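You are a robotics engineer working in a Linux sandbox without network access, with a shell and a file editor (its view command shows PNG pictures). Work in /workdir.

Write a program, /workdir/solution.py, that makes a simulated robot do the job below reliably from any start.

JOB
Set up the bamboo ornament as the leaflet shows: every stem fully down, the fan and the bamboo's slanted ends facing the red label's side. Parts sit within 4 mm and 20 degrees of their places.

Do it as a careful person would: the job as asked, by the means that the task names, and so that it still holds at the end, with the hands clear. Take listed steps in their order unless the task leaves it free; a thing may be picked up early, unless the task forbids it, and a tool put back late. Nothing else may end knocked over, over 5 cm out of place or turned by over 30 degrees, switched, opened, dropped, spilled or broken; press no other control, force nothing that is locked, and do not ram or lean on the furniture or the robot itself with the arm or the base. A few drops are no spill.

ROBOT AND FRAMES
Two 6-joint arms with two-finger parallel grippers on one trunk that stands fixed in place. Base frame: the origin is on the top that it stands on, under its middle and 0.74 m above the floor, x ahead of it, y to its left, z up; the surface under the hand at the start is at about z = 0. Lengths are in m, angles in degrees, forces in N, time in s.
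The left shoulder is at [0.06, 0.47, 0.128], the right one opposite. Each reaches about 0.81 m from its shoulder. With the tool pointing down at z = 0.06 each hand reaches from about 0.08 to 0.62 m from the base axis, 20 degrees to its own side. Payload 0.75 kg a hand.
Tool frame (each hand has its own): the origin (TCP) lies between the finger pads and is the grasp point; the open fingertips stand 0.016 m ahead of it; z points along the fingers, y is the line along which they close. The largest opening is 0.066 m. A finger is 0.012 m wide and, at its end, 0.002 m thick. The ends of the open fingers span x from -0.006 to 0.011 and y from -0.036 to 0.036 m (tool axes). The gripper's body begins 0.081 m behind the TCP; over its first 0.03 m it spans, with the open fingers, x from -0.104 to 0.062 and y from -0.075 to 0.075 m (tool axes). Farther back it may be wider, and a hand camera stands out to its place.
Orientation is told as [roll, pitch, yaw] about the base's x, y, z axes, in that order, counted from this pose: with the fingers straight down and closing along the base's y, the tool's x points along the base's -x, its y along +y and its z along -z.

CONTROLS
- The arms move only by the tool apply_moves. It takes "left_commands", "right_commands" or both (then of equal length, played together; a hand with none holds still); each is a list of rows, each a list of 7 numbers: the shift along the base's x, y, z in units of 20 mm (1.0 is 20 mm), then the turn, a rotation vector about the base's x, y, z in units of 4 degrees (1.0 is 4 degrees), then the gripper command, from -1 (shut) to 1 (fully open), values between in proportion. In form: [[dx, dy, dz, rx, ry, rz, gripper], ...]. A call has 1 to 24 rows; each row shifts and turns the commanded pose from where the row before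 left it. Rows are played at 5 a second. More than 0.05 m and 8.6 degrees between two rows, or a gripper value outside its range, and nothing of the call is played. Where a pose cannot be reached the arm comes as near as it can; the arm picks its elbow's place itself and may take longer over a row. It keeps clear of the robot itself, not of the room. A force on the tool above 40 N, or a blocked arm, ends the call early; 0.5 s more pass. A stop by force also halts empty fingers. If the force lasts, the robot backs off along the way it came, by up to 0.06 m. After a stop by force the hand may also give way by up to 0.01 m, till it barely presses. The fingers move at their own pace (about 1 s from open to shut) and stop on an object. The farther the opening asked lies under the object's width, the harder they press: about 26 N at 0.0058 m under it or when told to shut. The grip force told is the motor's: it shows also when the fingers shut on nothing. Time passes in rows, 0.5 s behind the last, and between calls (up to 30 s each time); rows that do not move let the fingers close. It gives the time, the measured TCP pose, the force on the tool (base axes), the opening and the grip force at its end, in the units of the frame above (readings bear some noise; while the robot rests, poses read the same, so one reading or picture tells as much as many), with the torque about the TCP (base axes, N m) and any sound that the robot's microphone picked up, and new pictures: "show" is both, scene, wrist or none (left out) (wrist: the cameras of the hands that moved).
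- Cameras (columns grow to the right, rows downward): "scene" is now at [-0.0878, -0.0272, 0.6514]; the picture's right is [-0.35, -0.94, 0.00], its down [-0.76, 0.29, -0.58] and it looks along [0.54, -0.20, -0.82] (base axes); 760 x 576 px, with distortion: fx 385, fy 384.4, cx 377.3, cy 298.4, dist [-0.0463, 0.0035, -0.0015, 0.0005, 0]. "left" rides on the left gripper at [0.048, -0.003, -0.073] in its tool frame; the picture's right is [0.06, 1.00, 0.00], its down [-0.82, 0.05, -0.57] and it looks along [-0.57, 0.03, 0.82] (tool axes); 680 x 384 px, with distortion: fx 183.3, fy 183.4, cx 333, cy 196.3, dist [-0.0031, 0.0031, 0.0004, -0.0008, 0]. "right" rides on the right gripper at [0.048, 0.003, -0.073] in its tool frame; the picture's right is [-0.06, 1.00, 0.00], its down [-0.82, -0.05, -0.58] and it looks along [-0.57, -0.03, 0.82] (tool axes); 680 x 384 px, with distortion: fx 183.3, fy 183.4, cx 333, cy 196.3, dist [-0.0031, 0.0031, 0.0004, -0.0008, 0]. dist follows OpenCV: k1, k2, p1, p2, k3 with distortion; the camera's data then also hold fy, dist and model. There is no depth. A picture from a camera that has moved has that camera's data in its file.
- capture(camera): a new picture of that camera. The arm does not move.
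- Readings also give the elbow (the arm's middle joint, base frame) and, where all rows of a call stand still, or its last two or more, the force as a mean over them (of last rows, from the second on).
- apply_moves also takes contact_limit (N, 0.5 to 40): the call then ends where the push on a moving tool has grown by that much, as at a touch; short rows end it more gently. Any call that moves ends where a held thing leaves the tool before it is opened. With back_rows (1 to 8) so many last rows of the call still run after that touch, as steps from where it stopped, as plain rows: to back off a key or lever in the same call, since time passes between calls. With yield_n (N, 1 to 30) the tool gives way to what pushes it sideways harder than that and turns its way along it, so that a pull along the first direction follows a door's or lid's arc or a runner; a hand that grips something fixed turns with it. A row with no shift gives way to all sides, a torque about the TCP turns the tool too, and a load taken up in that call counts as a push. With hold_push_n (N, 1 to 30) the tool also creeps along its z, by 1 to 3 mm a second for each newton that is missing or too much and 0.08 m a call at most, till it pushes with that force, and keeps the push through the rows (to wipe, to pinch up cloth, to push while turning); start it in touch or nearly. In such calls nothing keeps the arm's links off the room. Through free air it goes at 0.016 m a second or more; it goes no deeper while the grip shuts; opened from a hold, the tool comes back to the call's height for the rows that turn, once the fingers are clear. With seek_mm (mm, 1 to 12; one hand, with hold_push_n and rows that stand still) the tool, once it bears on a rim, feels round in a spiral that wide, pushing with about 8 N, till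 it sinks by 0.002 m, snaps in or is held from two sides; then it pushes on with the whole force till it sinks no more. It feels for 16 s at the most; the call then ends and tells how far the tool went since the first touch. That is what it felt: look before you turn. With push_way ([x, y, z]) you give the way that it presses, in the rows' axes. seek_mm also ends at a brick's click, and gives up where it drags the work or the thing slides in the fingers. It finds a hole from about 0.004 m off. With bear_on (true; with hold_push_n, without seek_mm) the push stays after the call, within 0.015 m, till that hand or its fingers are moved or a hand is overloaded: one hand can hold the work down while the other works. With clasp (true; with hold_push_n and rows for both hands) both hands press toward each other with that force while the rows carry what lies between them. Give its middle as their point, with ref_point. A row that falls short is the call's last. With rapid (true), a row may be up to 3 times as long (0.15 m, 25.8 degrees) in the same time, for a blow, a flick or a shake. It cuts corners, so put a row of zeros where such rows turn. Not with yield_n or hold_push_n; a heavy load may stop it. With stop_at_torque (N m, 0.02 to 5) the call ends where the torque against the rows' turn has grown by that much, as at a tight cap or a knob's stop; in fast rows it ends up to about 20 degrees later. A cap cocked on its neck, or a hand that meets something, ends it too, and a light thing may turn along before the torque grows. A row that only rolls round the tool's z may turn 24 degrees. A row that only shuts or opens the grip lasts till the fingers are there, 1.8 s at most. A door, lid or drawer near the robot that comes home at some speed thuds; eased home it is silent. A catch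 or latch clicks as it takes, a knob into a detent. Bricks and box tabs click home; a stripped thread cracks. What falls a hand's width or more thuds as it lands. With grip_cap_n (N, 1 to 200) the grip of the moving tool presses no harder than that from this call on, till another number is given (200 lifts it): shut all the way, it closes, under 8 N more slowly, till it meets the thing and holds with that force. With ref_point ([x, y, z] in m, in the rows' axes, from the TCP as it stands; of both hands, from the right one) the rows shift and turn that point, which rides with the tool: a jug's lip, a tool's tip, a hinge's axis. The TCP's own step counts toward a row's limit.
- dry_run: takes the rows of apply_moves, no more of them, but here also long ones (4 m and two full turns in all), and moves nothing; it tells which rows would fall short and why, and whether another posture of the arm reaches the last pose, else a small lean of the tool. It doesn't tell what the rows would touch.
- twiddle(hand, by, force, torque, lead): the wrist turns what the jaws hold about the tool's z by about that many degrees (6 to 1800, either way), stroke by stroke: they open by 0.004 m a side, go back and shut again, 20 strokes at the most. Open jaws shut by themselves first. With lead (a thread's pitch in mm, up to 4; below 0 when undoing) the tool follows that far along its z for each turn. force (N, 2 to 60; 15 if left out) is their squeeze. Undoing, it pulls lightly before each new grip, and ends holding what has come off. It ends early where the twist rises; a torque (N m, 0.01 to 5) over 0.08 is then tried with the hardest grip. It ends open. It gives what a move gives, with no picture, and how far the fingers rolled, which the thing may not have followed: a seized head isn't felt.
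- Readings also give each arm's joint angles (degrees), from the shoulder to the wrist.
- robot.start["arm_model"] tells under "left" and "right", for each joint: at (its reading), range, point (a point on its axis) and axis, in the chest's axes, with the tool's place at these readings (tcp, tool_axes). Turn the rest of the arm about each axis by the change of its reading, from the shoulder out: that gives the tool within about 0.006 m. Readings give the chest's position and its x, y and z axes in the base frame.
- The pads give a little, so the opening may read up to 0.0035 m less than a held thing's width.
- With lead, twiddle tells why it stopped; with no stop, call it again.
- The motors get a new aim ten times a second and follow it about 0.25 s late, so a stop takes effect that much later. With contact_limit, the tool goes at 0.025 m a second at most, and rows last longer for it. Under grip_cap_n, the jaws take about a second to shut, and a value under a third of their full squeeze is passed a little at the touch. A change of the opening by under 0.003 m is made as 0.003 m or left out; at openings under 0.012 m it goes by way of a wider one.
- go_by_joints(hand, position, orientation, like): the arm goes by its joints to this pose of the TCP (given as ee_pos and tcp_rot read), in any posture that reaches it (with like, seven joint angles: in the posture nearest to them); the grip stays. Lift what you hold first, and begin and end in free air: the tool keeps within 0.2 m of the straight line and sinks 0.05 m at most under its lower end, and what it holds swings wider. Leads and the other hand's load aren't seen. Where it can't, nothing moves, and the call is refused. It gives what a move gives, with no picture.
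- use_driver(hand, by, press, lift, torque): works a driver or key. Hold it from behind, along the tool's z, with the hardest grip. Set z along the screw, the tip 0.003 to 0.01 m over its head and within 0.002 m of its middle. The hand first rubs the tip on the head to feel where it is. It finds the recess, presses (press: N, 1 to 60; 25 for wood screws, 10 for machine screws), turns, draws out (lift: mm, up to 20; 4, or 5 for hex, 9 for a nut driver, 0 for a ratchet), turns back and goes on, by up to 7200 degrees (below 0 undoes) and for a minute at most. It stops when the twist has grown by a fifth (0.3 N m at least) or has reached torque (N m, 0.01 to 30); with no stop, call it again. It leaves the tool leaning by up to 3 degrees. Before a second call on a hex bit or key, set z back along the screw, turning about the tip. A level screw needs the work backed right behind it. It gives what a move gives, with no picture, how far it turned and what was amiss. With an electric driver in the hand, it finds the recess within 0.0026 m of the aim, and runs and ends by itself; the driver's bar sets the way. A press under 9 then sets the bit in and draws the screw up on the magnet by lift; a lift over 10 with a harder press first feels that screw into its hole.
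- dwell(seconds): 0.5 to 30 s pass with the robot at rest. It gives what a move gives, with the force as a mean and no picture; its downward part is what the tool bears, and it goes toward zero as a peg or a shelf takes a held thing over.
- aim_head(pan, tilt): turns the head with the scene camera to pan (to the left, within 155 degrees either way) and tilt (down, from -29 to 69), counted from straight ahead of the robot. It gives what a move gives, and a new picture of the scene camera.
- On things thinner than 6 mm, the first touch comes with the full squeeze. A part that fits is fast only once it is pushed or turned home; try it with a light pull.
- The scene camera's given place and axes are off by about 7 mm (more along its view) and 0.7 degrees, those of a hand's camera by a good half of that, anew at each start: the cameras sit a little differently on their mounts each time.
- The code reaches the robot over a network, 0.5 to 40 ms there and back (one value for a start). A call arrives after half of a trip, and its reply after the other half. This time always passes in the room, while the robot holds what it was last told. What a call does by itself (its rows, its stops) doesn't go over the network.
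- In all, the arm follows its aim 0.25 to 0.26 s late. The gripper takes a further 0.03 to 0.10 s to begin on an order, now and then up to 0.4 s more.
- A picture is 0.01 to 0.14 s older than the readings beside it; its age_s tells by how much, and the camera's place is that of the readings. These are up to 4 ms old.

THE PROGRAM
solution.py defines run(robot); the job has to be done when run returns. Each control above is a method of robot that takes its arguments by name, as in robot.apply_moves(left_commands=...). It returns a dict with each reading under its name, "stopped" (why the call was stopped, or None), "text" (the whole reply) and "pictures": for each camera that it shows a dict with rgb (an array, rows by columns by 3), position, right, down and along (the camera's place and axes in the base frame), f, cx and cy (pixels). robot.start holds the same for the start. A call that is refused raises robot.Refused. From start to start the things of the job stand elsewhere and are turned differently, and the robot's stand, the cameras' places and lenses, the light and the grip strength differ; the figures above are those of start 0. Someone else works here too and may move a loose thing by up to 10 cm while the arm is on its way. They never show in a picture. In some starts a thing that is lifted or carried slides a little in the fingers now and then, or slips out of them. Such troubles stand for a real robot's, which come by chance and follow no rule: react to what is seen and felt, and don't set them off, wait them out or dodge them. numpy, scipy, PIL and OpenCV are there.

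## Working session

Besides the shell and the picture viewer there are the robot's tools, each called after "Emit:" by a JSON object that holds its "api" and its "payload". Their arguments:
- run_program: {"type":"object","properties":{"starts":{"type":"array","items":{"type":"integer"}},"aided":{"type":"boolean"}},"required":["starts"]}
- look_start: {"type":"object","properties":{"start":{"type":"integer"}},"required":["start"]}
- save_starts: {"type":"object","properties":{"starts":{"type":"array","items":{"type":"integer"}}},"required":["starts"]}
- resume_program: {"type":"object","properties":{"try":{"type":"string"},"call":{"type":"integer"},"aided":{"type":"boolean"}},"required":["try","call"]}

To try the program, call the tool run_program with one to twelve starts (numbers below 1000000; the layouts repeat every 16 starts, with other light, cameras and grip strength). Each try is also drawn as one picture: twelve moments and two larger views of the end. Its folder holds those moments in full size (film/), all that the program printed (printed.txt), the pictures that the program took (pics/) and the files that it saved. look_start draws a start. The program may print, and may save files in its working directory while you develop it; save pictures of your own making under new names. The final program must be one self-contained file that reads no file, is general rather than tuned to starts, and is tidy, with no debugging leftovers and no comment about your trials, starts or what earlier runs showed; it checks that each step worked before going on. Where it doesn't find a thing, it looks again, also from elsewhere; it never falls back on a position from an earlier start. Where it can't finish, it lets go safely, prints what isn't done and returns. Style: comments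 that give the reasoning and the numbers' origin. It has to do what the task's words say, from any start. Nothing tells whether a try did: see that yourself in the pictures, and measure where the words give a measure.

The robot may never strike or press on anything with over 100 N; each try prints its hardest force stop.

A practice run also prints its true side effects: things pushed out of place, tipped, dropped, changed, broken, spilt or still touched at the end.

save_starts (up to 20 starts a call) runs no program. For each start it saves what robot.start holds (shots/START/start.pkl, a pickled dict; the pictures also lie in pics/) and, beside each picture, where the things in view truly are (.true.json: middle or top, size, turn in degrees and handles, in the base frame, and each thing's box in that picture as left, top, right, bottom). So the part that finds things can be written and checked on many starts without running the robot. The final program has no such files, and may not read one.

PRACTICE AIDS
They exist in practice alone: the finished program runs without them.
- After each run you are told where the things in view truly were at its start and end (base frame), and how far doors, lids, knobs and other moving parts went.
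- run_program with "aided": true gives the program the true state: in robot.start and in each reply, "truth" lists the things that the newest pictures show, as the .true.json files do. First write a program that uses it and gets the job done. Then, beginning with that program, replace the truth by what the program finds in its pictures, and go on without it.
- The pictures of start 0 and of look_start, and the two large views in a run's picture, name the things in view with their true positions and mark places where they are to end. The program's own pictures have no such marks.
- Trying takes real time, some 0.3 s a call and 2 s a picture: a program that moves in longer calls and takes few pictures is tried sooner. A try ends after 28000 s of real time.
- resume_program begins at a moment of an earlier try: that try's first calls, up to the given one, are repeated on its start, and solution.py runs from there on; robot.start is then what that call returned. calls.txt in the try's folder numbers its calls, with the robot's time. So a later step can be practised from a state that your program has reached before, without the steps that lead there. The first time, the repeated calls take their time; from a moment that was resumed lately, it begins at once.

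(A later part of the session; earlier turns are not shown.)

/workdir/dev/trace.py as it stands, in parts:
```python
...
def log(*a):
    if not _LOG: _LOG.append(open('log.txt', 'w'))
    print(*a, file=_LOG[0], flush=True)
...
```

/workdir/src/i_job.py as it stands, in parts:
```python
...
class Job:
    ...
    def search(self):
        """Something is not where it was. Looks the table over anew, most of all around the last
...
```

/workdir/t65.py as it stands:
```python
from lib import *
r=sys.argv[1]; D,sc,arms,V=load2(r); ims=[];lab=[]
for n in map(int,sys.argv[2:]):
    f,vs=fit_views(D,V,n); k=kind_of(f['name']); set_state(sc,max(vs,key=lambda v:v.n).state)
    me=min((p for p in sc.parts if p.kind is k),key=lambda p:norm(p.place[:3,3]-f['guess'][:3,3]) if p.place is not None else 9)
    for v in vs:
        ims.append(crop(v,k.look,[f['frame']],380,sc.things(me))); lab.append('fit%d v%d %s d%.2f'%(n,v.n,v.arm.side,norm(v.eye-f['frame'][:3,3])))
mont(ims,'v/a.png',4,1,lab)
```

```bash
cd /workdir && sed -n '408,510p' runs/023_start163/log.txt | cut -c1-190 | grep -v "base True"
```

```text
[1039 c374 cpu303 r8340] pick ('right', 'gold fan', 'h80 t0 d0 az0', 'TRUE [-2.   0.3  1.9] tilt 0/1 yaw -44.0/-45')
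      fit#284 gold  [131] 0.74/57  [-0.9 -1.2  0.3  1.1  0.1  0.5] TRUE [-0.9  0.1  1.6] tilt 0/1 yaw -44.0/-45 col 0.02
       settle [-0.7  1.8  1.1  1.3  0.2  0.1] 0 [-0.7  1.8  1.1  1.3  0.2  0.1]
       settle [ 0.6  1.4 -2.8 -0.4 -0.  -0. ] 2 [-1.  -1.2  1.5  0.2 -0.2 -0. ]
       shut 2.7 32.9
      fit#285 gold  [132] 0.82/30  [ 0.4  0.1  0.3 -0.2 -0.1  0.8] TRUE [-0.2  0.8  1.1] tilt 0/0 yaw -44.0/-44
      fit#286 block [132] 0.53/93  [-0.7 -0.9  0.   0.   0.  -0.3] 
     pick -> width 2.7 force [-1.   0.2 -5.8]
     seating -> cost 1.3
[1058 c385 cpu303 r8367] insert ('right', 'turned 0')
      fit#287 gold  [133, 134] 0.63/46  [-0.6  0.8 -0.  -0.2 -0.9 -2.1] TRUE [-0.1 -0.9 -9.2] tilt 2/1 yaw -23.0/-26
      fit#288 gold  [133, 134] 0.61/46  [-0.9  1.1 -0.4 -0.4 -1.3 -1.6] TRUE [-0.1 -1.1 -8.8] tilt 2/1 yaw -23.0/-26
      fit#289 gold  [133, 134] 0.68/40  [-0.2  0.9 -4.7 -0.3  1.4 -0.7] TRUE [ 0.8 -1.4 -4.5] tilt 2/2 yaw -23.0/-25
      fit#290 gold  [133, 134] 0.51/55  [-0.3  1.  -3.  -0.4 -1.  -0.8] TRUE [-0.5 -0.8 -6.2] tilt 2/1 yaw -23.0/-25
     sight -> foot [ 0.2 -0.6 23.2] axis [-0.5  0.7]
       settle [ 0.5  0.5 -1.2  0.5 -0.7  2.1] 1 [ 0.2  1.5 -2.  -0.5 -0.2  0. ]
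      fit#291 gold  [135, 136] 0.73/34  [-0.4 -0.1 -0.4 -0.5 -0.8  0.5] TRUE [ 0.3 -0.  -8.4] tilt 2/1 yaw -21.0/-23
      fit#292 gold  [135, 136] 0.70/36  [-0.7  0.   0.2 -0.7 -0.9  0.8] TRUE [ 0.5 -0.1 -9. ] tilt 2/1 yaw -21.0/-23
      fit#293 gold  [135, 136] 0.70/41  [ 1.6 -0.3 -6.7 -0.6 -4.4  2.6] TRUE [-3.5  1.8 -2.2] tilt 2/4 yaw -21.0/-21
      fit#294 gold  [135, 136] 0.76/35  [-0.4 -0.1 -1.  -0.5 -0.9  0.7] TRUE [ 0.3  0.1 -7.8] tilt 2/1 yaw -21.0/-23
     sight -> foot [ 0.4 -1.4 10.4] axis [-0.4  0.9]
     lower (0.9 0.4 8.4|12.4) (1.5 1.7 8.4|17.8) (1.4 1.4 8.5|14.0) (-0.5 -1.9 8.7|-2.4)
      fit#295 gold  [137, 138] 0.65/38  [-0.2 -0.3  0.2  0.1  0.1 -0.1] TRUE [ 1.1 -0.1 -9.2] tilt 2/1 yaw -21.0/-24
      fit#296 gold  [137, 138] 0.65/40  [-0.7 -0.3  2.6 -0.1 -0.2 -0.4] TRUE [  1.5  -0.3 -11.6] tilt 2/1 yaw -21.0/-24
      fit#297 gold  [137, 138] 0.65/39  [-0.7 -0.3  2.5 -0.  -0.1 -0.4] TRUE [  1.5  -0.3 -11.5] tilt 2/1 yaw -21.0/-24
      fit#298 gold  [137, 138] 0.65/40  [-0.8 -0.1  2.8 -0.2 -0.  -0. ] TRUE [  1.6  -0.4 -11.9] tilt 2/1 yaw -21.0/-23
     sight -> foot [-1.4 -2.4  9.2] axis [-0.9  0.2]
       settle [ 1.5 -3.2  2.8 -0.2 -0.9 -0.4] 1 [0.2 0.2 3.6 0.5 0.  0.1]
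     lower (0.2 0.9 8.4|13.6) (0.9 2.1 8.1|20.7) (1.2 2.5 8.3|19.7) (-0.0 -0.5 8.5|-0.5)
      fit#299 gold  [139, 140] 0.75/35  [ 0.1 -0.1  0.1 -0.4 -1.7  0.4] TRUE [-0.8  0.6 -8.6] tilt 3/2 yaw -22.0/-24
      fit#300 gold  [139, 140] 0.77/34  [-1.  -0.   4.3 -0.3 -1.5 -0.8] TRUE [  0.3   0.1 -12.8] tilt 3/2 yaw -22.0/-25
      fit#301 gold  [139, 140] 0.74/33  [ 0.9 -0.1 -3.5 -0.4 -1.9  1.5] TRUE [-1.6  0.9 -5. ] tilt 3/2 yaw -22.0/-23
      fit#302 gold  [139, 140] 0.74/33  [ 0.9 -0.1 -3.5 -0.4 -1.9  1.4] TRUE [-1.7  0.9 -5. ] tilt 3/2 yaw -22.0/-23
     sight -> foot [ 2.2 -1.9  8.7] axis [-1.7  0.6]
       settle [-0.1 -2.   2.9  0.4 -1.6 -0.3] 1 [-0.6 -0.6  3.2  0.9  0.1 -0.2]
     lower (0.5 -0.0 8.5|11.4) (1.3 1.6 8.4|18.1) (1.5 1.8 8.2|13.9) (1.4 1.8 8.2|20.1) (-0.8 -1.5 8.6|-1.1)
      fit#303 gold  [141, 142] 0.61/34  [-0.   0.   0.2  0.1 -0.5 -0.1] TRUE [-0.6  0.8 -8.9] tilt 5/1 yaw -22.0/-24
      fit#304 gold  [141, 142] 0.61/34  [ 0.9  0.1 -4.2 -0.  -0.9  1.3] TRUE [-1.7  1.2 -4.5] tilt 5/1 yaw -22.0/-22
      fit#305 gold  [141, 142] 0.60/34  [ 0.9  0.1 -4.2 -0.  -1.   1.3] TRUE [-1.7  1.2 -4.5] tilt 5/1 yaw -22.0/-22
      fit#306 gold  [141, 142] 0.60/34  [ 0.9  0.1 -4.2 -0.1 -0.9  1.4] TRUE [-1.7  1.2 -4.5] tilt 5/1 yaw -22.0/-22
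     sight -> foot [-0.6 -1.3  8.9] axis [-0.8 -0.2]
       settle [ 1.2 -3.1  2.2 -0.1 -0.5 -0.4] 1 [1.4 0.2 3.3 0.5 0.2 0. ]
     lower (-1.4 1.1 8.5|12.8) (-0.9 1.5 8.4|18.1) (-0.4 0.9 8.5|14.0) (1.9 -3.4 8.5|-2.9)
      fit#307 gold  [143, 144] 0.63/34  [-0.1  0.1  0.1  0.4 -0.1  0.2] TRUE [-1.4  0.4 -8.9] tilt 6/1 yaw -22.0/-24
      fit#308 gold  [143, 144] 0.64/33  [-0.2  0.1  0.4  0.4  0.1  0. ] TRUE [-1.2  0.2 -9.3] tilt 6/1 yaw -22.0/-24
      fit#309 gold  [143, 144] 0.62/34  [-0.2  0.   0.5  0.5 -0.  -0.1] TRUE [-1.3  0.3 -9.3] tilt 6/1 yaw -22.0/-24
      fit#310 gold  [143, 144] 0.64/33  [-0.2  0.1  0.4  0.5 -0.  -0.1] TRUE [-1.3  0.3 -9.2] tilt 6/1 yaw -22.0/-24
     sight -> foot [ 3.  -3.3  8.9] axis [-0.3 -0.7]
       settle [-4.3 -4.8  1.5 -0.2  0.  -0.1] 1 [-2.3 -0.8  3.3  0.4  0.2  0.5]
     lower (1.8 -0.4 8.3|10.2) (2.3 0.5 8.1|14.0) (3.5 2.7 7.9|22.7) (4.0 2.9 8.2|18.1) (2.0 -1.0 8.5|-2.4)
      fit#311 gold  [145, 146] 0.59/38  [ 0.4 -0.3 -1.8 -0.3  0.6  0.1] TRUE [-0.9  1.2 -6.7] tilt 6/0 yaw -23.0/-24
      fit#312 gold  [145, 146] 0.62/40  [ 0.9 -0.4 -4.3 -0.4  0.9  0.7] TRUE [-1.2  1.4 -4.3] tilt 6/1 yaw -23.0/-24
      fit#313 gold  [145, 146] 0.61/40  [ 0.9 -0.4 -4.2 -0.3  0.9  0.6] TRUE [-1.2  1.4 -4.3] tilt 6/1 yaw -23.0/-24
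      fit#314 gold  [145, 146] 0.65/33  [ 1.  -0.7 -3.1 -0.2 -3.4 -0. ] TRUE [-3.6  2.7 -5.5] tilt 6/4 yaw -23.0/-24
     sight -> foot [ 1.3 -1.7  6.7] axis [ 0.2 -0.3]
       settle [-1.7 -2.5  2.5  0.2  0.4  0.2] 0 [-1.7 -2.5  2.5  0.2  0.4  0.2]
     lower (0.5 -0.7 6.5|13.5) (1.4 1.8 6.3|19.7) (2.7 4.6 6.0|23.9) (1.6 2.4 6.3|4.6)
      fit#315 gold  [147, 148] 0.62/32  [ 0.7 -0.3 -1.6 -1.5  0.4 -0.2] TRUE [-1.   0.9 -5. ] tilt 5/1 yaw -23.0/-25
      fit#316 gold  [147, 148] 0.75/29  [ 1.  -0.1 -4.1 -1.8  4.8  0.8] TRUE [ 1.3 -0.1 -2.6] tilt 5/5 yaw -23.0/-24
      fit#317 gold  [147, 148] 0.73/30  [ 1.1 -0.  -4.1 -2.   4.9  1. ] TRUE [ 1.3 -0.  -2.7] tilt 5/5 yaw -23.0/-24
      fit#318 gold  [147, 148] 0.74/29  [ 1.  -0.1 -4.1 -1.9  4.8  0.8] TRUE [ 1.3 -0.1 -2.6] tilt 5/5 yaw -23.0/-24
      fit#319 gold  [147, 148, 149] 0.53/47  [ 0.8 -0.2 -2.4 -1.6 -0.4  0.2] TRUE [-2.1  1.7 -4.3] tilt 5/1 yaw -23.0/-24
      fit#320 gold  [147, 148, 149] 0.63/53  [ 1.1  0.1 -4.2 -2.2  4.6  1.3] TRUE [ 0.6  0.7 -2.7] tilt 5/5 yaw -23.0/-23
      fit#321 gold  [147, 148, 149] 0.62/53  [ 1.1  0.1 -4.2 -2.2  4.6  1.3] TRUE [ 0.7  0.7 -2.7] tilt 5/5 yaw -23.0/-23
      fit#322 gold  [147, 148, 149] 0.62/53  [ 1.1  0.1 -4.2 -2.2  4.6  1.3] TRUE [ 0.7  0.7 -2.7] tilt 5/5 yaw -23.0/-23
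     sight -> foot [0.5 0.8 4.3] axis [0.3 1.3]
       settle [ 1.4  2.2  1.1  2.1  0.2 -0.1] 1 [ 0.9  2.  -2.3  0.2  0.  -0.2]
     lower (-1.6 0.8 8.4|2.3) (-0.9 0.6 5.5|2.7) (-0.7 1.7 4.1|14.4) (-0.3 1.6 4.2|13.6) (-0.4 1.8 4.1|16.4) (-1.2 0.1 4.0|-0.1)
      fit#323 gold  [150, 151] 0.63/53  [-0.7  1.2 -0.6  1.6  1.2  2.4] TRUE [-1.3  0.5 -3.5] tilt 7/3 yaw -23.0/-22
      fit#324 gold  [150, 151] 0.63/51  [-0.5  1.4 -0.6  1.5  1.6  2.8] TRUE [-1.3  0.3 -3.5] tilt 7/3 yaw -23.0/-22
      fit#325 gold  [150, 151] 0.70/53  [ 0.3  1.  -0.8  2.   5.4  2. ] TRUE [ 0.4 -0.3 -3.4] tilt 7/6 yaw -23.0/-22
      fit#326 gold  [150, 151] 0.76/49  [ 0.4  0.9 -1.   2.   5.4  1.6] TRUE [ 0.4 -0.3 -3.3] tilt 7/6 yaw -23.0/-23
     sight -> foot [-7.   6.2  3.6] axis [ 3.6 -5.2]
       settle [ 2.4 -4.8  0.8 -2.1  5.9 -1.3] 1 [ 1.7  0.2  2.2  0.5  0.4 -0.1]
[1140 c454 cpu314 r8554] recover ('TROUBLE', Trouble('the gold fan did not go into its hole'), [0.0027, 0.066])
     seating -> cost 1.3
[1141 c455 cpu314 r8557] insert ('right', 'turned 180')
      fit#327 gold  [152, 153] 1.12/102  [ 0.2 -1.3 -2.5  0.3 -0.  -1. ] TRUE [ 0.5 -0.5 -1.2] tilt 0/0 yaw 156.0/155
     sight -> foot [ 0.7  0.2 18.2] axis [0.2 0.4]
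       settle [ 0.4 -1.5  3.8 -0.5 -0.   0.8] 1 [-0.7  1.1 -1.5  0.1 -0.1  0.1]
      fit#328 gold  [154, 155] 1.03/110  [ 0.1  0.2 -0.4  0.  -0.  -0.2] TRUE [ 1.  -0.5 -0.9] tilt 0/0 yaw 157.0/156
     sight -> foot [ 1.1  0.9 10.9] axis [0.1 0.1]
     lower (0.3 -0.4 6.1|3.9) (0.3 -0.3 2.6|2.9) (-0.2 -0.6 -1.1|3.6) (0.1 -0.0 -5.1|3.7) (-0.1 -0.0 -10.3|3.7) (0.2 0.6 -15.3|4.4) (-0.4 -0.1 -20.3|3.5)
      fit#329 gold  [156, 157] 0.90/66  [-0.1 -0.   0.5  0.1 -0.1  0.4] TRUE [ 0.6 -0.5 -1.4] tilt 0/0 yaw 157.0/156
     sight -> foot [ -0.6  -0.2 -20.6] axis [0.1 0.1]
      fit#330 gold  [158, 159] 0.85/91  [-0.   0.1  0.6 -0.4  0.5  0.5] TRUE [ 0.6 -0.4 -0.6] tilt 0/1 yaw 157.0/157 col 0.53
     verify -> gold   z 0.6 yaw -179
[1183 c479 cpu316 r8638] fill ================ 8 kale rosette
     first_grasp -> cost 3.4
[1183 c479 cpu317 r8638] pick ('right', 'kale rosette', 'h62 t30 d-7 az320', 'TRUE [-0.5 -0.4 -0.6] tilt 0/0 yaw 66.0/-139')
      fit#331 kale  [160] 1.32/99  [ 0.7 -0.2 -0.5 -0.1  0.1  0. ] TRUE [ 0.1 -0.2 -0.1] tilt 0/0 yaw 66.0/-139 col 0.42
       settle [ 0.6 -1.8 -0.5 -0.1 -0.1  0.1] 0 [ 0.6 -1.8 -0.5 -0.1 -0.1  0.1]
       settle [-0.1  0.5 -0.4  0.2  0.3 -0.2] 0 [-0.1  0.5 -0.4  0.2  0.3 -0.2]
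       shut 40.1 32.9
      fit#332 kale  [161] 1.36/100  [ 1.3 -0.  -0.9 -0.3  0.2  0. ] TRUE [ 0.7 -0.4  1.1] tilt 0/0 yaw 67.0/-139
     pick -> width 40.1 force [ 0.  -1.5 -4.9]
     seating -> cost 2.0
[1202 c488 cpu318 r8668] insert ('right', 'turned 190')
      fit#333 kale  [162, 163] 1.21/138  [-0.9 -0.3  3.3  5.   0.4  0. ] TRUE [ 0.9 -2.3 -0.7] tilt 6/5 yaw 17.0/166
     sight -> foot [ -4.4 -14.3  24.9] axis [3.8 3.4]
       settle [ 5.6  5.7 -7.1 -4.3  0.5  2.6] 2 [ 0.7 -0.1  2.5 -0.2 -0.1  0.1]
      fit#334 kale  [164, 165] 1.03/130  [-0.6  0.1 -0.2  0.4  0.1  0. ] TRUE [ 1.  -2.2 -0.1] tilt 1/1 yaw 17.0/166
      fit#335 kale  [164, 165] 1.07/127  [-1.3  0.1 -0.2  0.5 -0.4  0. ] TRUE [ 0.8 -1.8 -0.1] tilt 1/1 yaw 17.0/166
```

```bash
cd /workdir && python t65.py 023_start163 287 291 115 177
```

```text
(no output)
```

View /workdir/v/a.png

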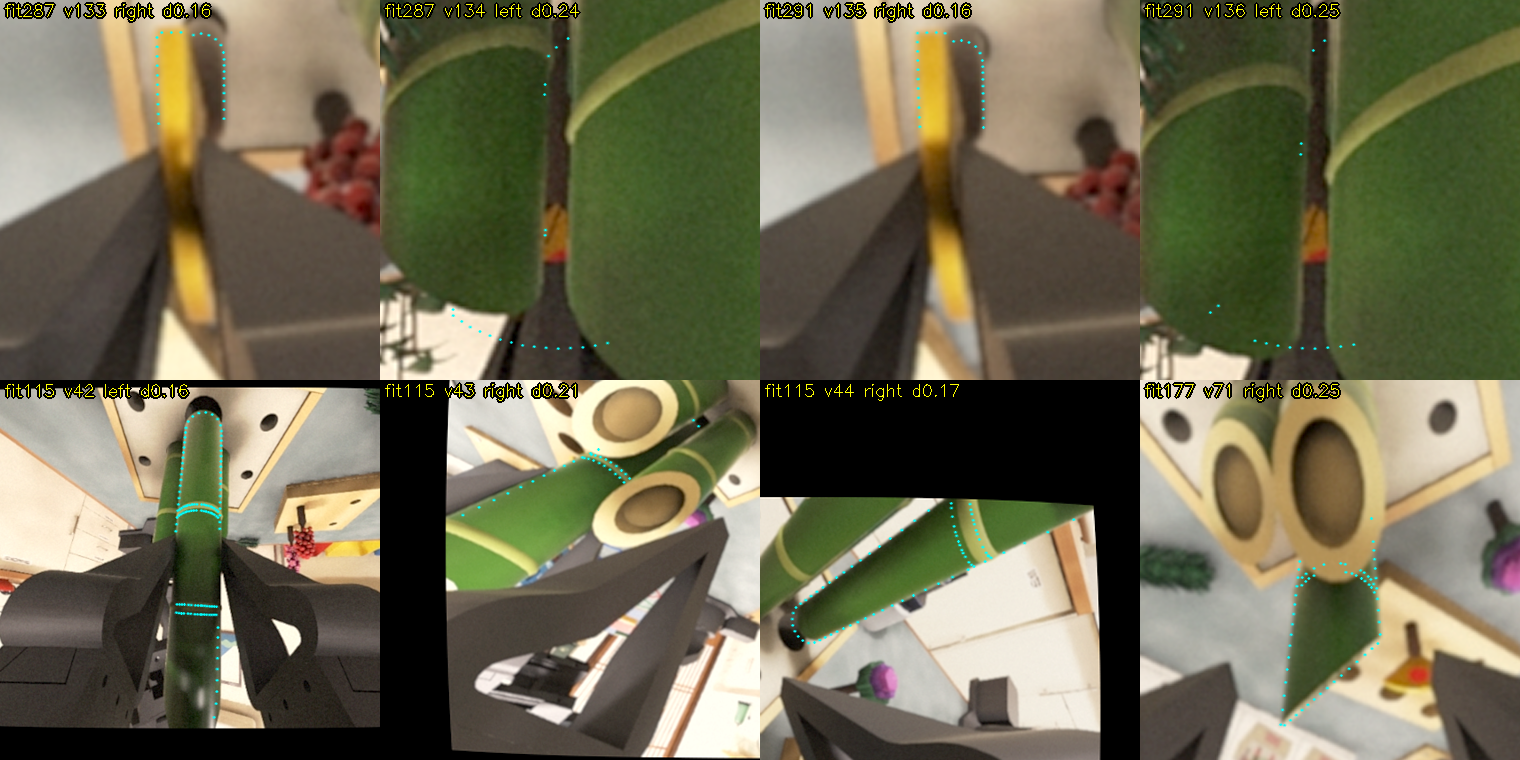

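```bash
cd /workdir && python - <<'E'
import re,glob
# how large does Fz get while the foot is still well above the rim?
for d in sorted(glob.glob('runs/01[5-9]*')+glob.glob('runs/02*')):
    try: L=open(d+'/log.txt').read().split('\n')
    except: continue
    for n,l in enumerate(L):
        if l.strip().startswith('lower'):
            s=[(float(a),float(b)) for a,b in re.findall(r'(\S+)\|(\S+?)\)',l)]
            bad=[x for x in s if x[0]>2.5 and x[1]>7.5]
            if bad:
                t=[re.search(r'fit#\d+ (\w+).*TRUE (\[.*?\])',x) for x in L[n-6:n]]; t=[m for m in t if m]
                print(d[5:],t and t[-1].groups(),s[:7])
E
```

```text
018_start65 ('gold', '[ 0.5 -0.6 -0.6]') [(9.8, 2.7), (9.5, 6.6), (9.3, 11.3), (11.4, -1.7)]
018_start65 ('gold', '[ 1.  -0.2 -0.6]') [(10.0, 17.7), (9.8, 22.2), (10.2, -0.1)]
018_start65 ('gold', '[-1.3 -1.1 -4.8]') [(11.3, 22.7), (11.1, 29.1), (11.3, 7.9)]
018_start65 ('gold', '[ 0.8  0.3 -1.5]') [(10.0, 24.0), (9.8, 30.8), (10.3, 9.0)]
018_start65 ('gold', '[ 1.3  1.  -1.2]') [(9.4, 21.5), (9.4, 30.6), (9.7, 15.3)]
018_start65 ('gold', '[0.9 1.3 0.3]') [(8.4, 20.3), (8.4, 24.4), (8.3, 27.5), (8.6, 4.8)]
018_start65 ('gold', '[-0.1  2.   0.2]') [(9.4, 14.9), (8.4, 19.4), (8.4, 21.2), (8.5, 6.8)]
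020_start118 ('gold', '[ 0.1 -2.3 -3.6]') [(11.3, 3.8), (3.5, 1.8), (3.0, 8.5), (2.8, 12.5), (2.9, -3.6)]
020_start118 ('gold', '[ 0.9 -1.8 -2.7]') [(6.3, 4.1), (4.3, 1.5), (3.1, 13.3), (2.9, 14.8), (3.0, -3.1)]
020_start118 ('gold', '[ 0.2 -1.8 -3.5]') [(9.4, 2.5), (3.1, 4.6), (3.1, 8.7), (3.2, 14.8), (3.5, -1.1)]
020_start118 ('gold', '[ 0.4 -1.7 -2.9]') [(8.3, 4.1), (5.7, 2.5), (2.9, 6.6), (2.9, 9.4), (2.9, 8.8), (3.0, 0.8)]
021_start125 ('pine', '[-1.6 -0.1 -1.2]') [(11.5, 2.1), (7.2, 3.1), (3.3, 3.7), (2.9, 5.6), (2.9, 8.5), (2.9, -0.1)]
023_start163 ('gold', '[ 0.3  0.1 -7.8]') [(8.4, 12.4), (8.4, 17.8), (8.5, 14.0), (8.7, -2.4)]
023_start163 ('gold', '[  1.6  -0.4 -11.9]') [(8.4, 13.6), (8.1, 20.7), (8.3, 19.7), (8.5, -0.5)]
023_start163 ('gold', '[-1.7  0.9 -5. ]') [(8.5, 11.4), (8.4, 18.1), (8.2, 13.9), (8.2, 20.1), (8.6, -1.1)]
023_start163 ('gold', '[-1.7  1.2 -4.5]') [(8.5, 12.8), (8.4, 18.1), (8.5, 14.0), (8.5, -2.9)]
023_start163 ('gold', '[-1.3  0.3 -9.2]') [(8.3, 10.2), (8.1, 14.0), (7.9, 22.7), (8.2, 18.1), (8.5, -2.4)]
023_start163 ('gold', '[-3.6  2.7 -5.5]') [(6.5, 13.5), (6.3, 19.7), (6.0, 23.9), (6.3, 4.6)]
023_start163 ('gold', '[ 0.7  0.7 -2.7]') [(8.4, 2.3), (5.5, 2.7), (4.1, 14.4), (4.2, 13.6), (4.1, 16.4), (4.0, -0.1)]
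```

```bash
cd /workdir && wc -l src/*.py && cat src/e_view.py | head -150
```

```text
   121 src/a_head.py
   146 src/b_kin.py
    92 src/bb_looks.py
   210 src/c_parts.py
   313 src/d_arm.py
   245 src/e_view.py
   162 src/f_scene.py
   526 src/g_find.py
   278 src/h_plan.py
   471 src/i_job.py
  2564 total
# ---------------------------------------------------------------- pictures

class Lens:
    """A hand camera, with its pictures' distortion taken out."""

    def __init__(self, picture):
        self.focal = np.array([picture["f"], picture.get("fy", picture["f"])])
        self.centre = np.array([picture["cx"], picture["cy"]])
        self.size = np.array(picture["rgb"].shape[1::-1])
        self.gains, self.gamma = np.ones(3), 1.0  # against its colour cast and its glare
        matrix = np.diag([*self.focal, 1.0])
        matrix[:2, 2] = self.centre
        self.maps = cv2.initUndistortRectifyMap(matrix, np.array(picture.get("dist", [0.0] * 5)),
                                                None, matrix, tuple(self.size), cv2.CV_32FC1)

    def straightened(self, rgb):
        return cv2.remap(np.ascontiguousarray(rgb), *self.maps, cv2.INTER_CUBIC)

    def balanced(self, rgb):
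        tones = 255 * np.minimum(np.outer(np.linspace(0, 1, 256), self.gains), 1) ** self.gamma
        return cv2.LUT(rgb, tones.round().astype(np.uint8)[None])

    def pixels(self, points):
        """Of points in camera axes; those behind the camera land far outside the picture."""
        return points[..., :2] / np.maximum(points[..., 2:], 1e-4) * self.focal + self.centre

    def rays(self, pixels):
        return np.concatenate([(pixels - self.centre) / self.focal, np.ones_like(pixels[..., :1])], -1)

    def open_area(self, camera, opening):
        """The pixels that the hand's own fingers do not cover, with 2 mm to spare."""
        area = np.ones(self.size[::-1], np.uint8)
        area[(self.maps[0] < 2) | (self.maps[0] > self.size[0] - 3)
             | (self.maps[1] < 2) | (self.maps[1] > self.size[1] - 3)] = 0
        for side in (-1, 1):
            corners = np.array([(x * MM, side * (opening / 2 + y * MM), (z + 2.5) * MM)
                                for z, x0, x1, thick in FINGER[:-1] for x in (x0 - 1, x1 + 1)
                                for y in (-1.5, thick + 1.5)])
            finger = self.pixels(carry(inverse(camera), corners))
            # Its carriage, too near the lens to project, fills the picture's lower corner.
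            border, root = (side > 0) * self.size[0], finger[finger[:, 1].argmax(), 0]
            carriage = [(border, 0.44 * self.size[1]), (border, self.size[1]), (root, self.size[1])]
            cv2.fillConvexPoly(area, cv2.convexHull(np.vstack([finger, carriage]).astype(np.int32)), 0)
        return area


def lookup(image, pixels):
    """The image's values at the nearest pixels; what lies outside gets those of its border."""
    columns = np.clip(pixels[..., 0] + 0.5, 0, image.shape[1] - 1).astype(np.intp)
    return image[np.clip(pixels[..., 1] + 0.5, 0, image.shape[0] - 1).astype(np.intp), columns]


def unhidden(eyes, points, solids, balls=None):
    """Whether nothing lies between each eye (..., 3) and each point (n, 3)."""
    toward = eyes[..., None, :] - points
    length = norm(toward)[..., None]
    steps = np.minimum(np.r_[4, 8, 13:60:7, 62:250:12] * MM, length - 25 * MM)
    probes = points[:, None] + steps[..., None] * (toward / length)[..., None, :]
    return gaps(probes, 0.0, solids, balls).min(-1) > 0


class View:
    """A picture of a hand camera, with the arm's reading at that time."""

    def __init__(self, arm, reply):
        self.arm, self.lens, self.reading = arm, arm.lens, arm.reading
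        self.raw = self.lens.straightened(reply["pictures"][arm.side]["rgb"])
        self.opening, self.screen = arm.width, arm.other.screen()
        self.place()

    def place(self):
        """Works out the camera's pose and the colours, with its errors as they are known by now."""
        self.camera = self.arm.true_tool(*self.reading, self.arm.errors) @ self.arm.camera
        self.rgb = self.lens.balanced(self.raw)
        self.bits = (colour_bits(self.rgb) | OPEN) * self.lens.open_area(self.arm.camera, self.opening)

    @property
    def eye(self):
        return self.camera[:3, 3]

    def pixels(self, points):
        return self.lens.pixels((points - self.eye) @ self.camera[:3, :3])

    def covers(self, points):
        return lookup(self.bits, self.pixels(points)) > 0

    def sees(self, points, solids):
        return unhidden(self.eye, points, solids, self.screen)

    def without(self, parts):
        """This view with these parts blanked out, so that their colours speak for nothing else."""
        rest = copy(self)
        rest.bits = self.bits.copy()
        for part in parts:
            for piece in part.kind.look.pieces:
                points = carry(inverse(self.camera) @ part.frame, piece.points)
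                points = points[points[:, 2] > 20 * MM]
                if len(points) > 2:
                    hull = cv2.convexHull(self.lens.pixels(points).round().astype(np.int32))
                    spare = (2 * MM + 2 * piece.rough) * self.lens.focal[0] / points[:, 2].mean() + 1
                    cv2.fillConvexPoly(rest.bits, hull, 0)
                    cv2.polylines(rest.bits, [hull], True, 0, int(2 * spare))
        return rest

    def edges_of(self, things):
        """A picture that is 1 along the smooth outlines of these things (look, frame)."""
        image = np.zeros(self.bits.shape, np.uint8)
        for look, frame in things:
            for piece in look.pieces:
                points = carry(inverse(self.camera) @ frame, piece.points)
                if piece.rough < MM and points[:, 2].min() > 20 * MM:
                    hull = cv2.convexHull((8 * self.lens.pixels(points)).round().astype(np.int32))
                    cv2.polylines(image, [hull], True, 1, 2, shift=3)
        return image

    def on_level(self, pixels, z):
        """Where the rays through these pixels meet a level plane."""
        rays = self.lens.rays(pixels) @ self.camera[:3, :3].T
        return self.eye + rays * (z - self.eye[2]) / np.minimum(rays[..., 2:], -1e-3)


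# ---------------------------------------------------------------- the base's holes

def dark_spots(rgb):
    """The outlines (32 pixels each, to a fraction) of dark ellipses on a bright ground."""
    grey = rgb.astype(np.float32).mean(2)
    ground = cv2.morphologyEx(grey, cv2.MORPH_CLOSE, np.ones((51, 51), np.uint8))
    dark = ((grey < 0.62 * ground) & (ground > 110)).astype(np.uint8)
    angle = np.linspace(0, 2 * np.pi, 32, endpoint=False)
    circle, across = np.c_[np.cos(angle), np.sin(angle)], np.arange(-2, 3.01, 0.25)
    spots = []
    for contour in cv2.findContours(dark, cv2.RETR_LIST, cv2.CHAIN_APPROX_NONE)[0]:
        if len(contour) < 7:
            continue
        middle, sizes, slant = cv2.fitEllipse(contour)
        half = np.array(sizes) / 2
        if not (0.6 < half[0] and half[1] < min(45, half[0] / 0.3)
                and 0.8 < cv2.contourArea(contour) / (np.pi * half.prod()) < 1.15
                and lookup(dark, np.array(middle))):
            continue
        axes = turn(Z, slant * DEG)[:2, :2]
        rim, outward = circle * half @ axes.T + middle, unit(circle / half @ axes.T)
        line = rim[:, None] + outward[:, None] * across[:, None]
        rise = np.diff(map_coordinates(grey, line[..., ::-1].transpose(2, 0, 1), order=1), axis=1)
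        weight = np.maximum(rise, 0) ** 2 + 1e-9
        spots.append(rim + outward * (weight @ (across[1:] - 0.125) / weight.sum(1))[:, None])
    return spots


def find_holes(view):
```

```bash
cd /workdir && cat src/h_plan.py
```

```text
# ---------------------------------------------------------------- where to look from

def outlooks(arm, targets, distances, shun_other):
    """Postures, clear of everything, from which the arm's camera has one of the targets in the
    open upper part of its picture. Gives them with the camera's poses."""
    count, rng = len(targets), arm.scene.rng
    roll = rng.uniform(-np.pi, np.pi, count) * (rng.random(count) < 0.5)
    tools = (tool_facing(rng.uniform(-np.pi, np.pi, count), rng.uniform(0, 85 * DEG, count))
             @ turn(Z, roll))
    cameras = tools @ arm.camera
    pixels = rng.uniform([0.2, 0.16], [0.8, 0.33], (count, 2)) * arm.lens.size
    rays = unit((cameras[:, :3, :3] @ arm.lens.rays(pixels)[..., None])[..., 0])
    tools[:, :3, 3] = targets - rays * rng.uniform(*distances, (count, 1)) - cameras[:, :3, 3]
    q, room = posture(tools, arm.shoulder)
    good = np.flatnonzero(room > 2 * DEG)[:400]
    good = good[arm.clearance(q[good], shun_other=shun_other) > 16 * MM]
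    return q[good], tools[good] @ arm.camera


def showing(lens, area, cameras, points, near):
    """How well each camera shows each point, from 0 to 1, and from which direction. Beyond `near`
    things get small; flat views come out dark, and steep ones hide a part's stem under its head."""
    toward = cameras[..., None, :3, 3] - points
    inside = lookup(area, lens.pixels(carry(inverse(cameras), points))) > 0
    slope = np.interp(unit(toward)[..., 2], [0.25, 0.5, 0.87, 1], [0.02, 1, 1, 0.35])
    return inside * slope * np.minimum(1, near / norm(toward)) ** 2, unit(toward)


def offers(arm, points, weights, distances, earlier, solids, shun_other=False):
    """Outlooks on some points: postures, camera poses, and how much each adds to earlier views.
    A point that has been seen is worth less, and hardly anything from the same direction."""
    targets = points[arm.scene.rng.choice(len(points), 4000, p=weights / weights.sum())]
    q, cameras = outlooks(arm, targets, distances, shun_other)
    near = np.mean(distances)
    # The arm comes to rest a degree or two off, so the points must be well inside the picture.
    area = cv2.erode(arm.lens.open_area(arm.camera, arm.width), np.ones((21, 21), np.uint8))
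    gain, directions = showing(arm.lens, area, cameras, points, near)
    for view in earlier:
        seen, direction = showing(view.lens, view.bits, view.camera, points, near)
        alike = np.exp(-norm(directions - direction) ** 2 / 0.6)
        gain *= 1 - seen * view.sees(points, solids) * (0.3 + 0.65 * alike)
    best = np.argsort(-gain @ weights)[:max(60, 4000 // len(points))]
    screen = arm.other.screen(arm.other.ahead[:1]) if shun_other else None
    free = unhidden(cameras[best, :3, 3], points, solids, screen)
    return q[best], cameras[best], (gain[best] * free) @ weights


# ---------------------------------------------------------------- how to hold a part

AZIMUTHS = np.arange(0, 360, 10) * DEG
BACK_OFF = 45 * MM              # the fingers come and go along their own axis from this far
HOVER = (HOLE_DEPTH + 12) * MM  # over its seat, a part waits 12 mm above the hole
LET_GO = 12 * MM                # it is let go this far above its seat, and slides down the rest
SPARE = 10 * MM                 # the fingers open at least this much wider than what they take
REPICK, HANDOVER = 6, 12        # what these detours cost, on the scale of ease()


class Grasps:
    """The ways to hold a kind of part. Each has a height on its axis, a tilt (0: from the top,
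    180: from the foot) and a depth (how far the TCP goes past the axis), and comes in all
    AZIMUTHS round the axis. `tools` are the tool's poses in the part's frame."""

    def __init__(self, kind):
        hold, self.tilt, self.depth = grid(range(len(kind.holds)), np.r_[0:91:10, 110, 130, 155, 180],
                                           [-12, -7, 0]).T
        self.height, half = np.array(kind.holds)[hold.astype(int)].T
        self.width = 2 * half * MM
        self.tools = (along(Z, self.height[:, None] * MM) @ tool_facing(AZIMUTHS, self.tilt[:, None] * DEG)
                      @ along(Z, self.depth[:, None] * MM))
        # A hold with the fingertips alone is less sure, and so is one from the side: there the
        # part can swing about the line between the pads, and the arm is at its softest.
        self.cost = (self.depth / 9) ** 2 + np.sin(self.tilt * DEG) ** 2
        if isinstance(kind, Bamboo):  # if it slides in the fingers, its slanted end gives no hold
            self.cost += 1.5 * np.exp((self.height - kind.neck) / 14)
        own = kind.solids(ORIGIN)
        self.usable = np.zeros(self.tools.shape[:2], bool)
        for n, tools in enumerate(self.tools):
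            if self.depth[n] < -10 and half[n] > STEM:
                continue
            tools = tools if kind.depth else tools[:1]
            shut, apart = gripper_balls(self.width[n] + 3 * MM), gripper_balls(self.width[n] + SPARE)
            coming = tools[:, None] @ along(Z, np.linspace(0, -BACK_OFF, 4))
            self.usable[n] = ((gaps(carry(tools, shut[:, :3]), shut[:, 3], own).min(-1) > 0)
                              & (gaps(carry(coming, apart[:, :3]), apart[:, 3], own).min((1, 2)) > 4 * MM))

    def rate(self, rating, wanted):
        """Applies a rating to the wanted grasps; gives a table (way, azimuth) of costs."""
        costs = np.full(self.usable.shape, np.inf)
        for width in np.unique(self.width):
            chosen = np.broadcast_to(wanted, costs.shape) & (self.width == width)[:, None]
            if chosen.any():
                costs[chosen] = rating(self.tools[chosen], width)
        return costs


GRASPS = {kind: Grasps(kind) for kind in set(ORDER)}


def ease(arm, stages, solids, shun_other=False):
    """Rates short straight moves that belong together. A stage is (tool poses, opening).
    Gives a cost for each move, infinite where it cannot be made."""
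    q, room = posture(np.array([tools for tools, _ in stages]), arm.shoulder)
    swing, room = np.abs(q - q[0]).max((0, 2)), room.min(0)
    gap = np.where((room > 0) & (swing < 55 * DEG), AMPLE, -1.0)
    for postures, (_, opening) in zip(q, stages):
        alive = np.flatnonzero(gap > 0)
        for some in np.array_split(alive, len(alive) // 600 + 1):
            gap[some] = np.minimum(gap[some], arm.clearance(postures[some], gripper_balls(opening),
                                                            solids, shun_other))
    cost = (6 * np.exp(-gap.clip(0) / (5 * MM)) + 1.5 * np.exp(-room.clip(0) / (7 * DEG))
            + (swing / (35 * DEG)) ** 2
            + sum(4 * np.exp(-(norm((q[0] - bad) * arm.LEVERS) / 0.12) ** 2) for bad in arm.shunned))
    return np.where(gap > 1 * MM, cost, np.inf)


def backed_off(tools, share=1.0):
    return tools @ along(Z, -share * BACK_OFF)


def open_stages(tools, width):
    return [(backed_off(tools, share), width + SPARE) for share in (0, 0.5, 1)]


def best_opening(arm, tool, width, solids):
    """The opening that leaves as much room inside the fingers as outside, up to 14 mm a side."""
    q = posture(backed_off(tool, np.linspace(0, 1, 4)), arm.shoulder)[0]
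    return max(np.minimum(width + np.r_[8:29:4] * MM, WIDEST), key=lambda opening: min(
        (opening - width) / 2, arm.clearance(q, gripper_balls(opening), solids).min()))


def placing_ease(arm, part, hole, tools, width):
    """For grasps given as tool poses in the frame of the hole's seat."""
    seat = arm.scene.seat(hole)
    return ease(arm, open_stages(seat @ along(Z, LET_GO) @ tools, width)
                + [(seat @ along(Z, HOVER) @ tools, width)], arm.scene.obstacles(part))


def way_out(part):
    """The shift that frees a part: up its axis out of a hole, else straight up."""
    return (part.frame[:3, 2] if part.upright else Z) * HOVER


def picking_ease(arm, part, tools, width):
    tools = part.frame @ tools
    cost = ease(arm, open_stages(tools, width) + [(shift(way_out(part)) @ tools, width)], arm.scene.around(part))
    tips = gripper_balls(width + SPARE)[[0, 3, len(FINGER_BALLS), len(FINGER_BALLS) + 3], :3]
    return np.where(carry(tools, tips)[..., 2].min(-1) > 2 * MM, cost, np.inf)


def best_of(tables):
    """The cheapest entry of {arm: costs (way, azimuth)}: cost, arm, way, azimuth."""
    arm = min(tables, key=lambda arm: tables[arm].min())
    return tables[arm].min(), arm, *np.unravel_index(tables[arm].argmin(), tables[arm].shape)


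class Plan:
    """The costs of bringing a part into its hole. One that no hand can put in facing the right
    way goes in turned and is picked up again. `whim` adds chance, so that a new try differs."""

    def __init__(self, arms, part, hole, whim):
        self.arms, self.part, self.hole, self.whim = arms, part, hole, whim
        self.grasps = grasps = GRASPS[part.kind]
        self.holding = np.where(grasps.usable, grasps.cost[:, None], np.inf)
        self.holding += whim * arms[0].scene.rng.random(self.holding.shape)
        placing = {arm: grasps.rate(lambda *grasp: placing_ease(arm, part, hole, *grasp),
                                    grasps.usable.any(1, keepdims=True)) for arm in arms}
        count = len(AZIMUTHS)
        # What is left to do once it is in the hole, turned by each of the AZIMUTHS.
        self.turning = np.zeros(count)
        if part.kind.faces:
            once = REPICK + np.array([min((self.holding + costs + np.roll(costs, -n, 1)).min()
                                          for costs in placing.values()) for n in range(count)])
            once[::count // part.kind.faces] = 0
            self.turning = np.min([once[n] + np.roll(once, n) for n in range(count)], 0)
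        # What is left to do once a hand has it in each grasp.
        self.home = {arm: np.min([np.roll(costs, -n, 1) + self.turning[n] for n in range(count)], 0)
                     for arm, costs in placing.items()}

    def taking_over(self, taker, tool, width):
        """The costs (way, azimuth) of taking the part out of a hand that has it at `tool`. Only the
        grasps that promise most, by and large, are worked out."""
        giver = np.vstack([np.c_[carry(frame, balls[:, :3]), balls[:, 3]] for frame, opening in
                           open_stages(tool, width)[::2] for balls in [gripper_balls(opening)]])

        def rating(tools, width):
            balls = gripper_balls(width + SPARE)
            centres = carry(np.array([tools, backed_off(tools, 0.6)]), balls[:, :3])
            gap = gaps(centres, balls[:, 3], [], (giver[:, :3], giver[:, 3])).min((0, 2))
            return np.where(gap > 4 * MM, 8 * np.exp(-gap.clip(0) / (6 * MM)), np.inf)

        draw = self.holding + self.onward(taker) + 5 * taker.scene.rng.random(self.holding.shape)
        return self.holding + self.grasps.rate(rating, np.isfinite(draw) & (draw <= np.sort(draw, None)[800]))

    def onward(self, arm):
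        """Roughly what is left to do: a hand that cannot place the part can still hand it back."""
        return np.minimum(self.home[arm], 2 * HANDOVER)

    def totals(self, taking):
        """Adds what is left to do to {arm: costs of taking the part}. If it cannot be placed well
        from any of these grasps, the best few at each height are weighed for handing it over."""
        grasps, totals = self.grasps, {arm: costs + self.home[arm] for arm, costs in taking.items()}
        if best_of(totals)[0] < HANDOVER + 6:
            return totals
        for arm, costs in taking.items():
            ways = np.argsort(costs.min(1))[:np.isfinite(costs).any(1).sum()]
            for height in np.unique(grasps.height):
                for way in ways[grasps.height[ways] == height][:3]:
                    grasp = way, costs[way].argmin()
                    rest = self.taking_over(arm.other, grasps.tools[grasp], grasps.width[way]) + self.onward(arm.other)
                    totals[arm][grasp] = min(totals[arm][grasp], costs[grasp] + HANDOVER + rest.min())
        return totals

    def first_grasp(self):
        """Cost, arm, way and azimuth of the best way to pick the part up."""
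        part, grasps = self.part, self.grasps
        # A lying part that is taken far from its middle may swing down as it is lifted.
        lever = (grasps.height[:, None] - part.kind.length / 2) * norm(part.frame[:2, 2])
        for _ in range(1 if part.kind.faces else 4):
            best = best_of(self.totals({
                arm: self.holding + (lever / 30) ** 2
                + grasps.rate(lambda *grasp: picking_ease(arm, part, *grasp), grasps.usable) for arm in self.arms}))
            if np.isfinite(best[0]):
                break
            if not part.kind.faces:  # it is the same all round, so the gaps between the azimuths can be tried
                part.put(part.frame @ turn(Z, AZIMUTHS[1] / 4))
        return best

    def seating(self):
        """Cost and turn of the best way to put the part in as it is held."""
        arm = self.part.holder
        costs = (placing_ease(arm, self.part, self.hole, turn(Z, AZIMUTHS) @ inverse(self.part.grip), arm.width)
                 + self.turning + self.whim * arm.scene.rng.random(len(AZIMUTHS)))
        return costs.min(), AZIMUTHS[costs.argmin()]

    def meeting(self):
        """Where both hands can have the held part: its frame, and the taker's way and azimuth."""
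        giver, taker, grasps = self.part.holder, self.part.holder.other, self.grasps
        rng, solids, held = giver.scene.rng, giver.scene.obstacles(), inverse(self.part.grip)
        costs, found = self.totals({taker: self.taking_over(taker, held, giver.width)})[taker], []
        for grasp in zip(*np.unravel_index(np.argsort(costs, None)[:30], costs.shape)):
            # Between the arms and low, so that it would not fall far.
            frames = (pose(Rotation.random(3000, rng).as_matrix(),
                           rng.uniform([0.15, -0.2, 0.1], [0.42, 0.2, 0.3], (3000, 3)))
                      @ along(Z, -self.part.kind.heart * MM))
            hands = (giver, held, giver.width), (taker, grasps.tools[grasp], grasps.width[grasp[0]])
            for arm, tool, _ in hands:
                frames = frames[posture(frames @ tool, arm.shoulder)[1] > 5 * DEG]
            frames = frames[giver.clearance(posture(frames @ held, giver.shoulder)[0], shun_other=False) > 20 * MM]
            if len(frames):
                total = (costs[grasp] + 4 * frames[:, 2, 3]
                         + sum(ease(arm, open_stages(frames @ tool, width), solids) for arm, tool, width in hands))
                found.append((total.min(), frames[total.argmin()], *grasp))
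        cost, *best = min(found, key=lambda entry: entry[0], default=[np.inf])
        if not np.isfinite(cost):
            raise Trouble(f"the {self.part.kind.name} cannot be handed over as it is held")
        return best


def resting_place(part):
    """The tool pose that lays a held part as low as it can on a free piece of the table."""
    arm, count = part.holder, 6000
    rng, solids = arm.scene.rng, [solid for solid in arm.scene.obstacles() if solid is not TABLE]
    tools = (tool_facing(rng.uniform(-np.pi, np.pi, count), rng.uniform(0, 80 * DEG, count))
             @ turn(Z, rng.uniform(-np.pi, np.pi, count)))
    balls = arm.on_tool()
    lowest = (carry(tools, balls[:, :3])[..., 2] - balls[:, 3]).min(1)
    tools[:, :3, 3] = np.c_[rng.uniform([0.1, -0.35], [0.45, 0.12], (count, 2)), 3 * MM - lowest]
    tools = tools[posture(tools, arm.shoulder)[1] > 0]
    own = part.balls_in(part.grip)
    centres = carry(tools, own[:, :3])
    stages = open_stages(tools, arm.width) + [(shift(HOVER * Z) @ tools, arm.width)]
    cost = (ease(arm, stages, solids + [TABLE.moved(-5 * MM * Z)]) + centres[..., 2].mean(1) / (5 * MM)
            + (AMPLE - gaps(centres, own[:, 3], solids).min(1)) / (2 * MM))
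    if not np.isfinite(cost).any():
        raise Trouble(f"there is no room to put the {part.kind.name} down")
    return tools[cost.argmin()]
```

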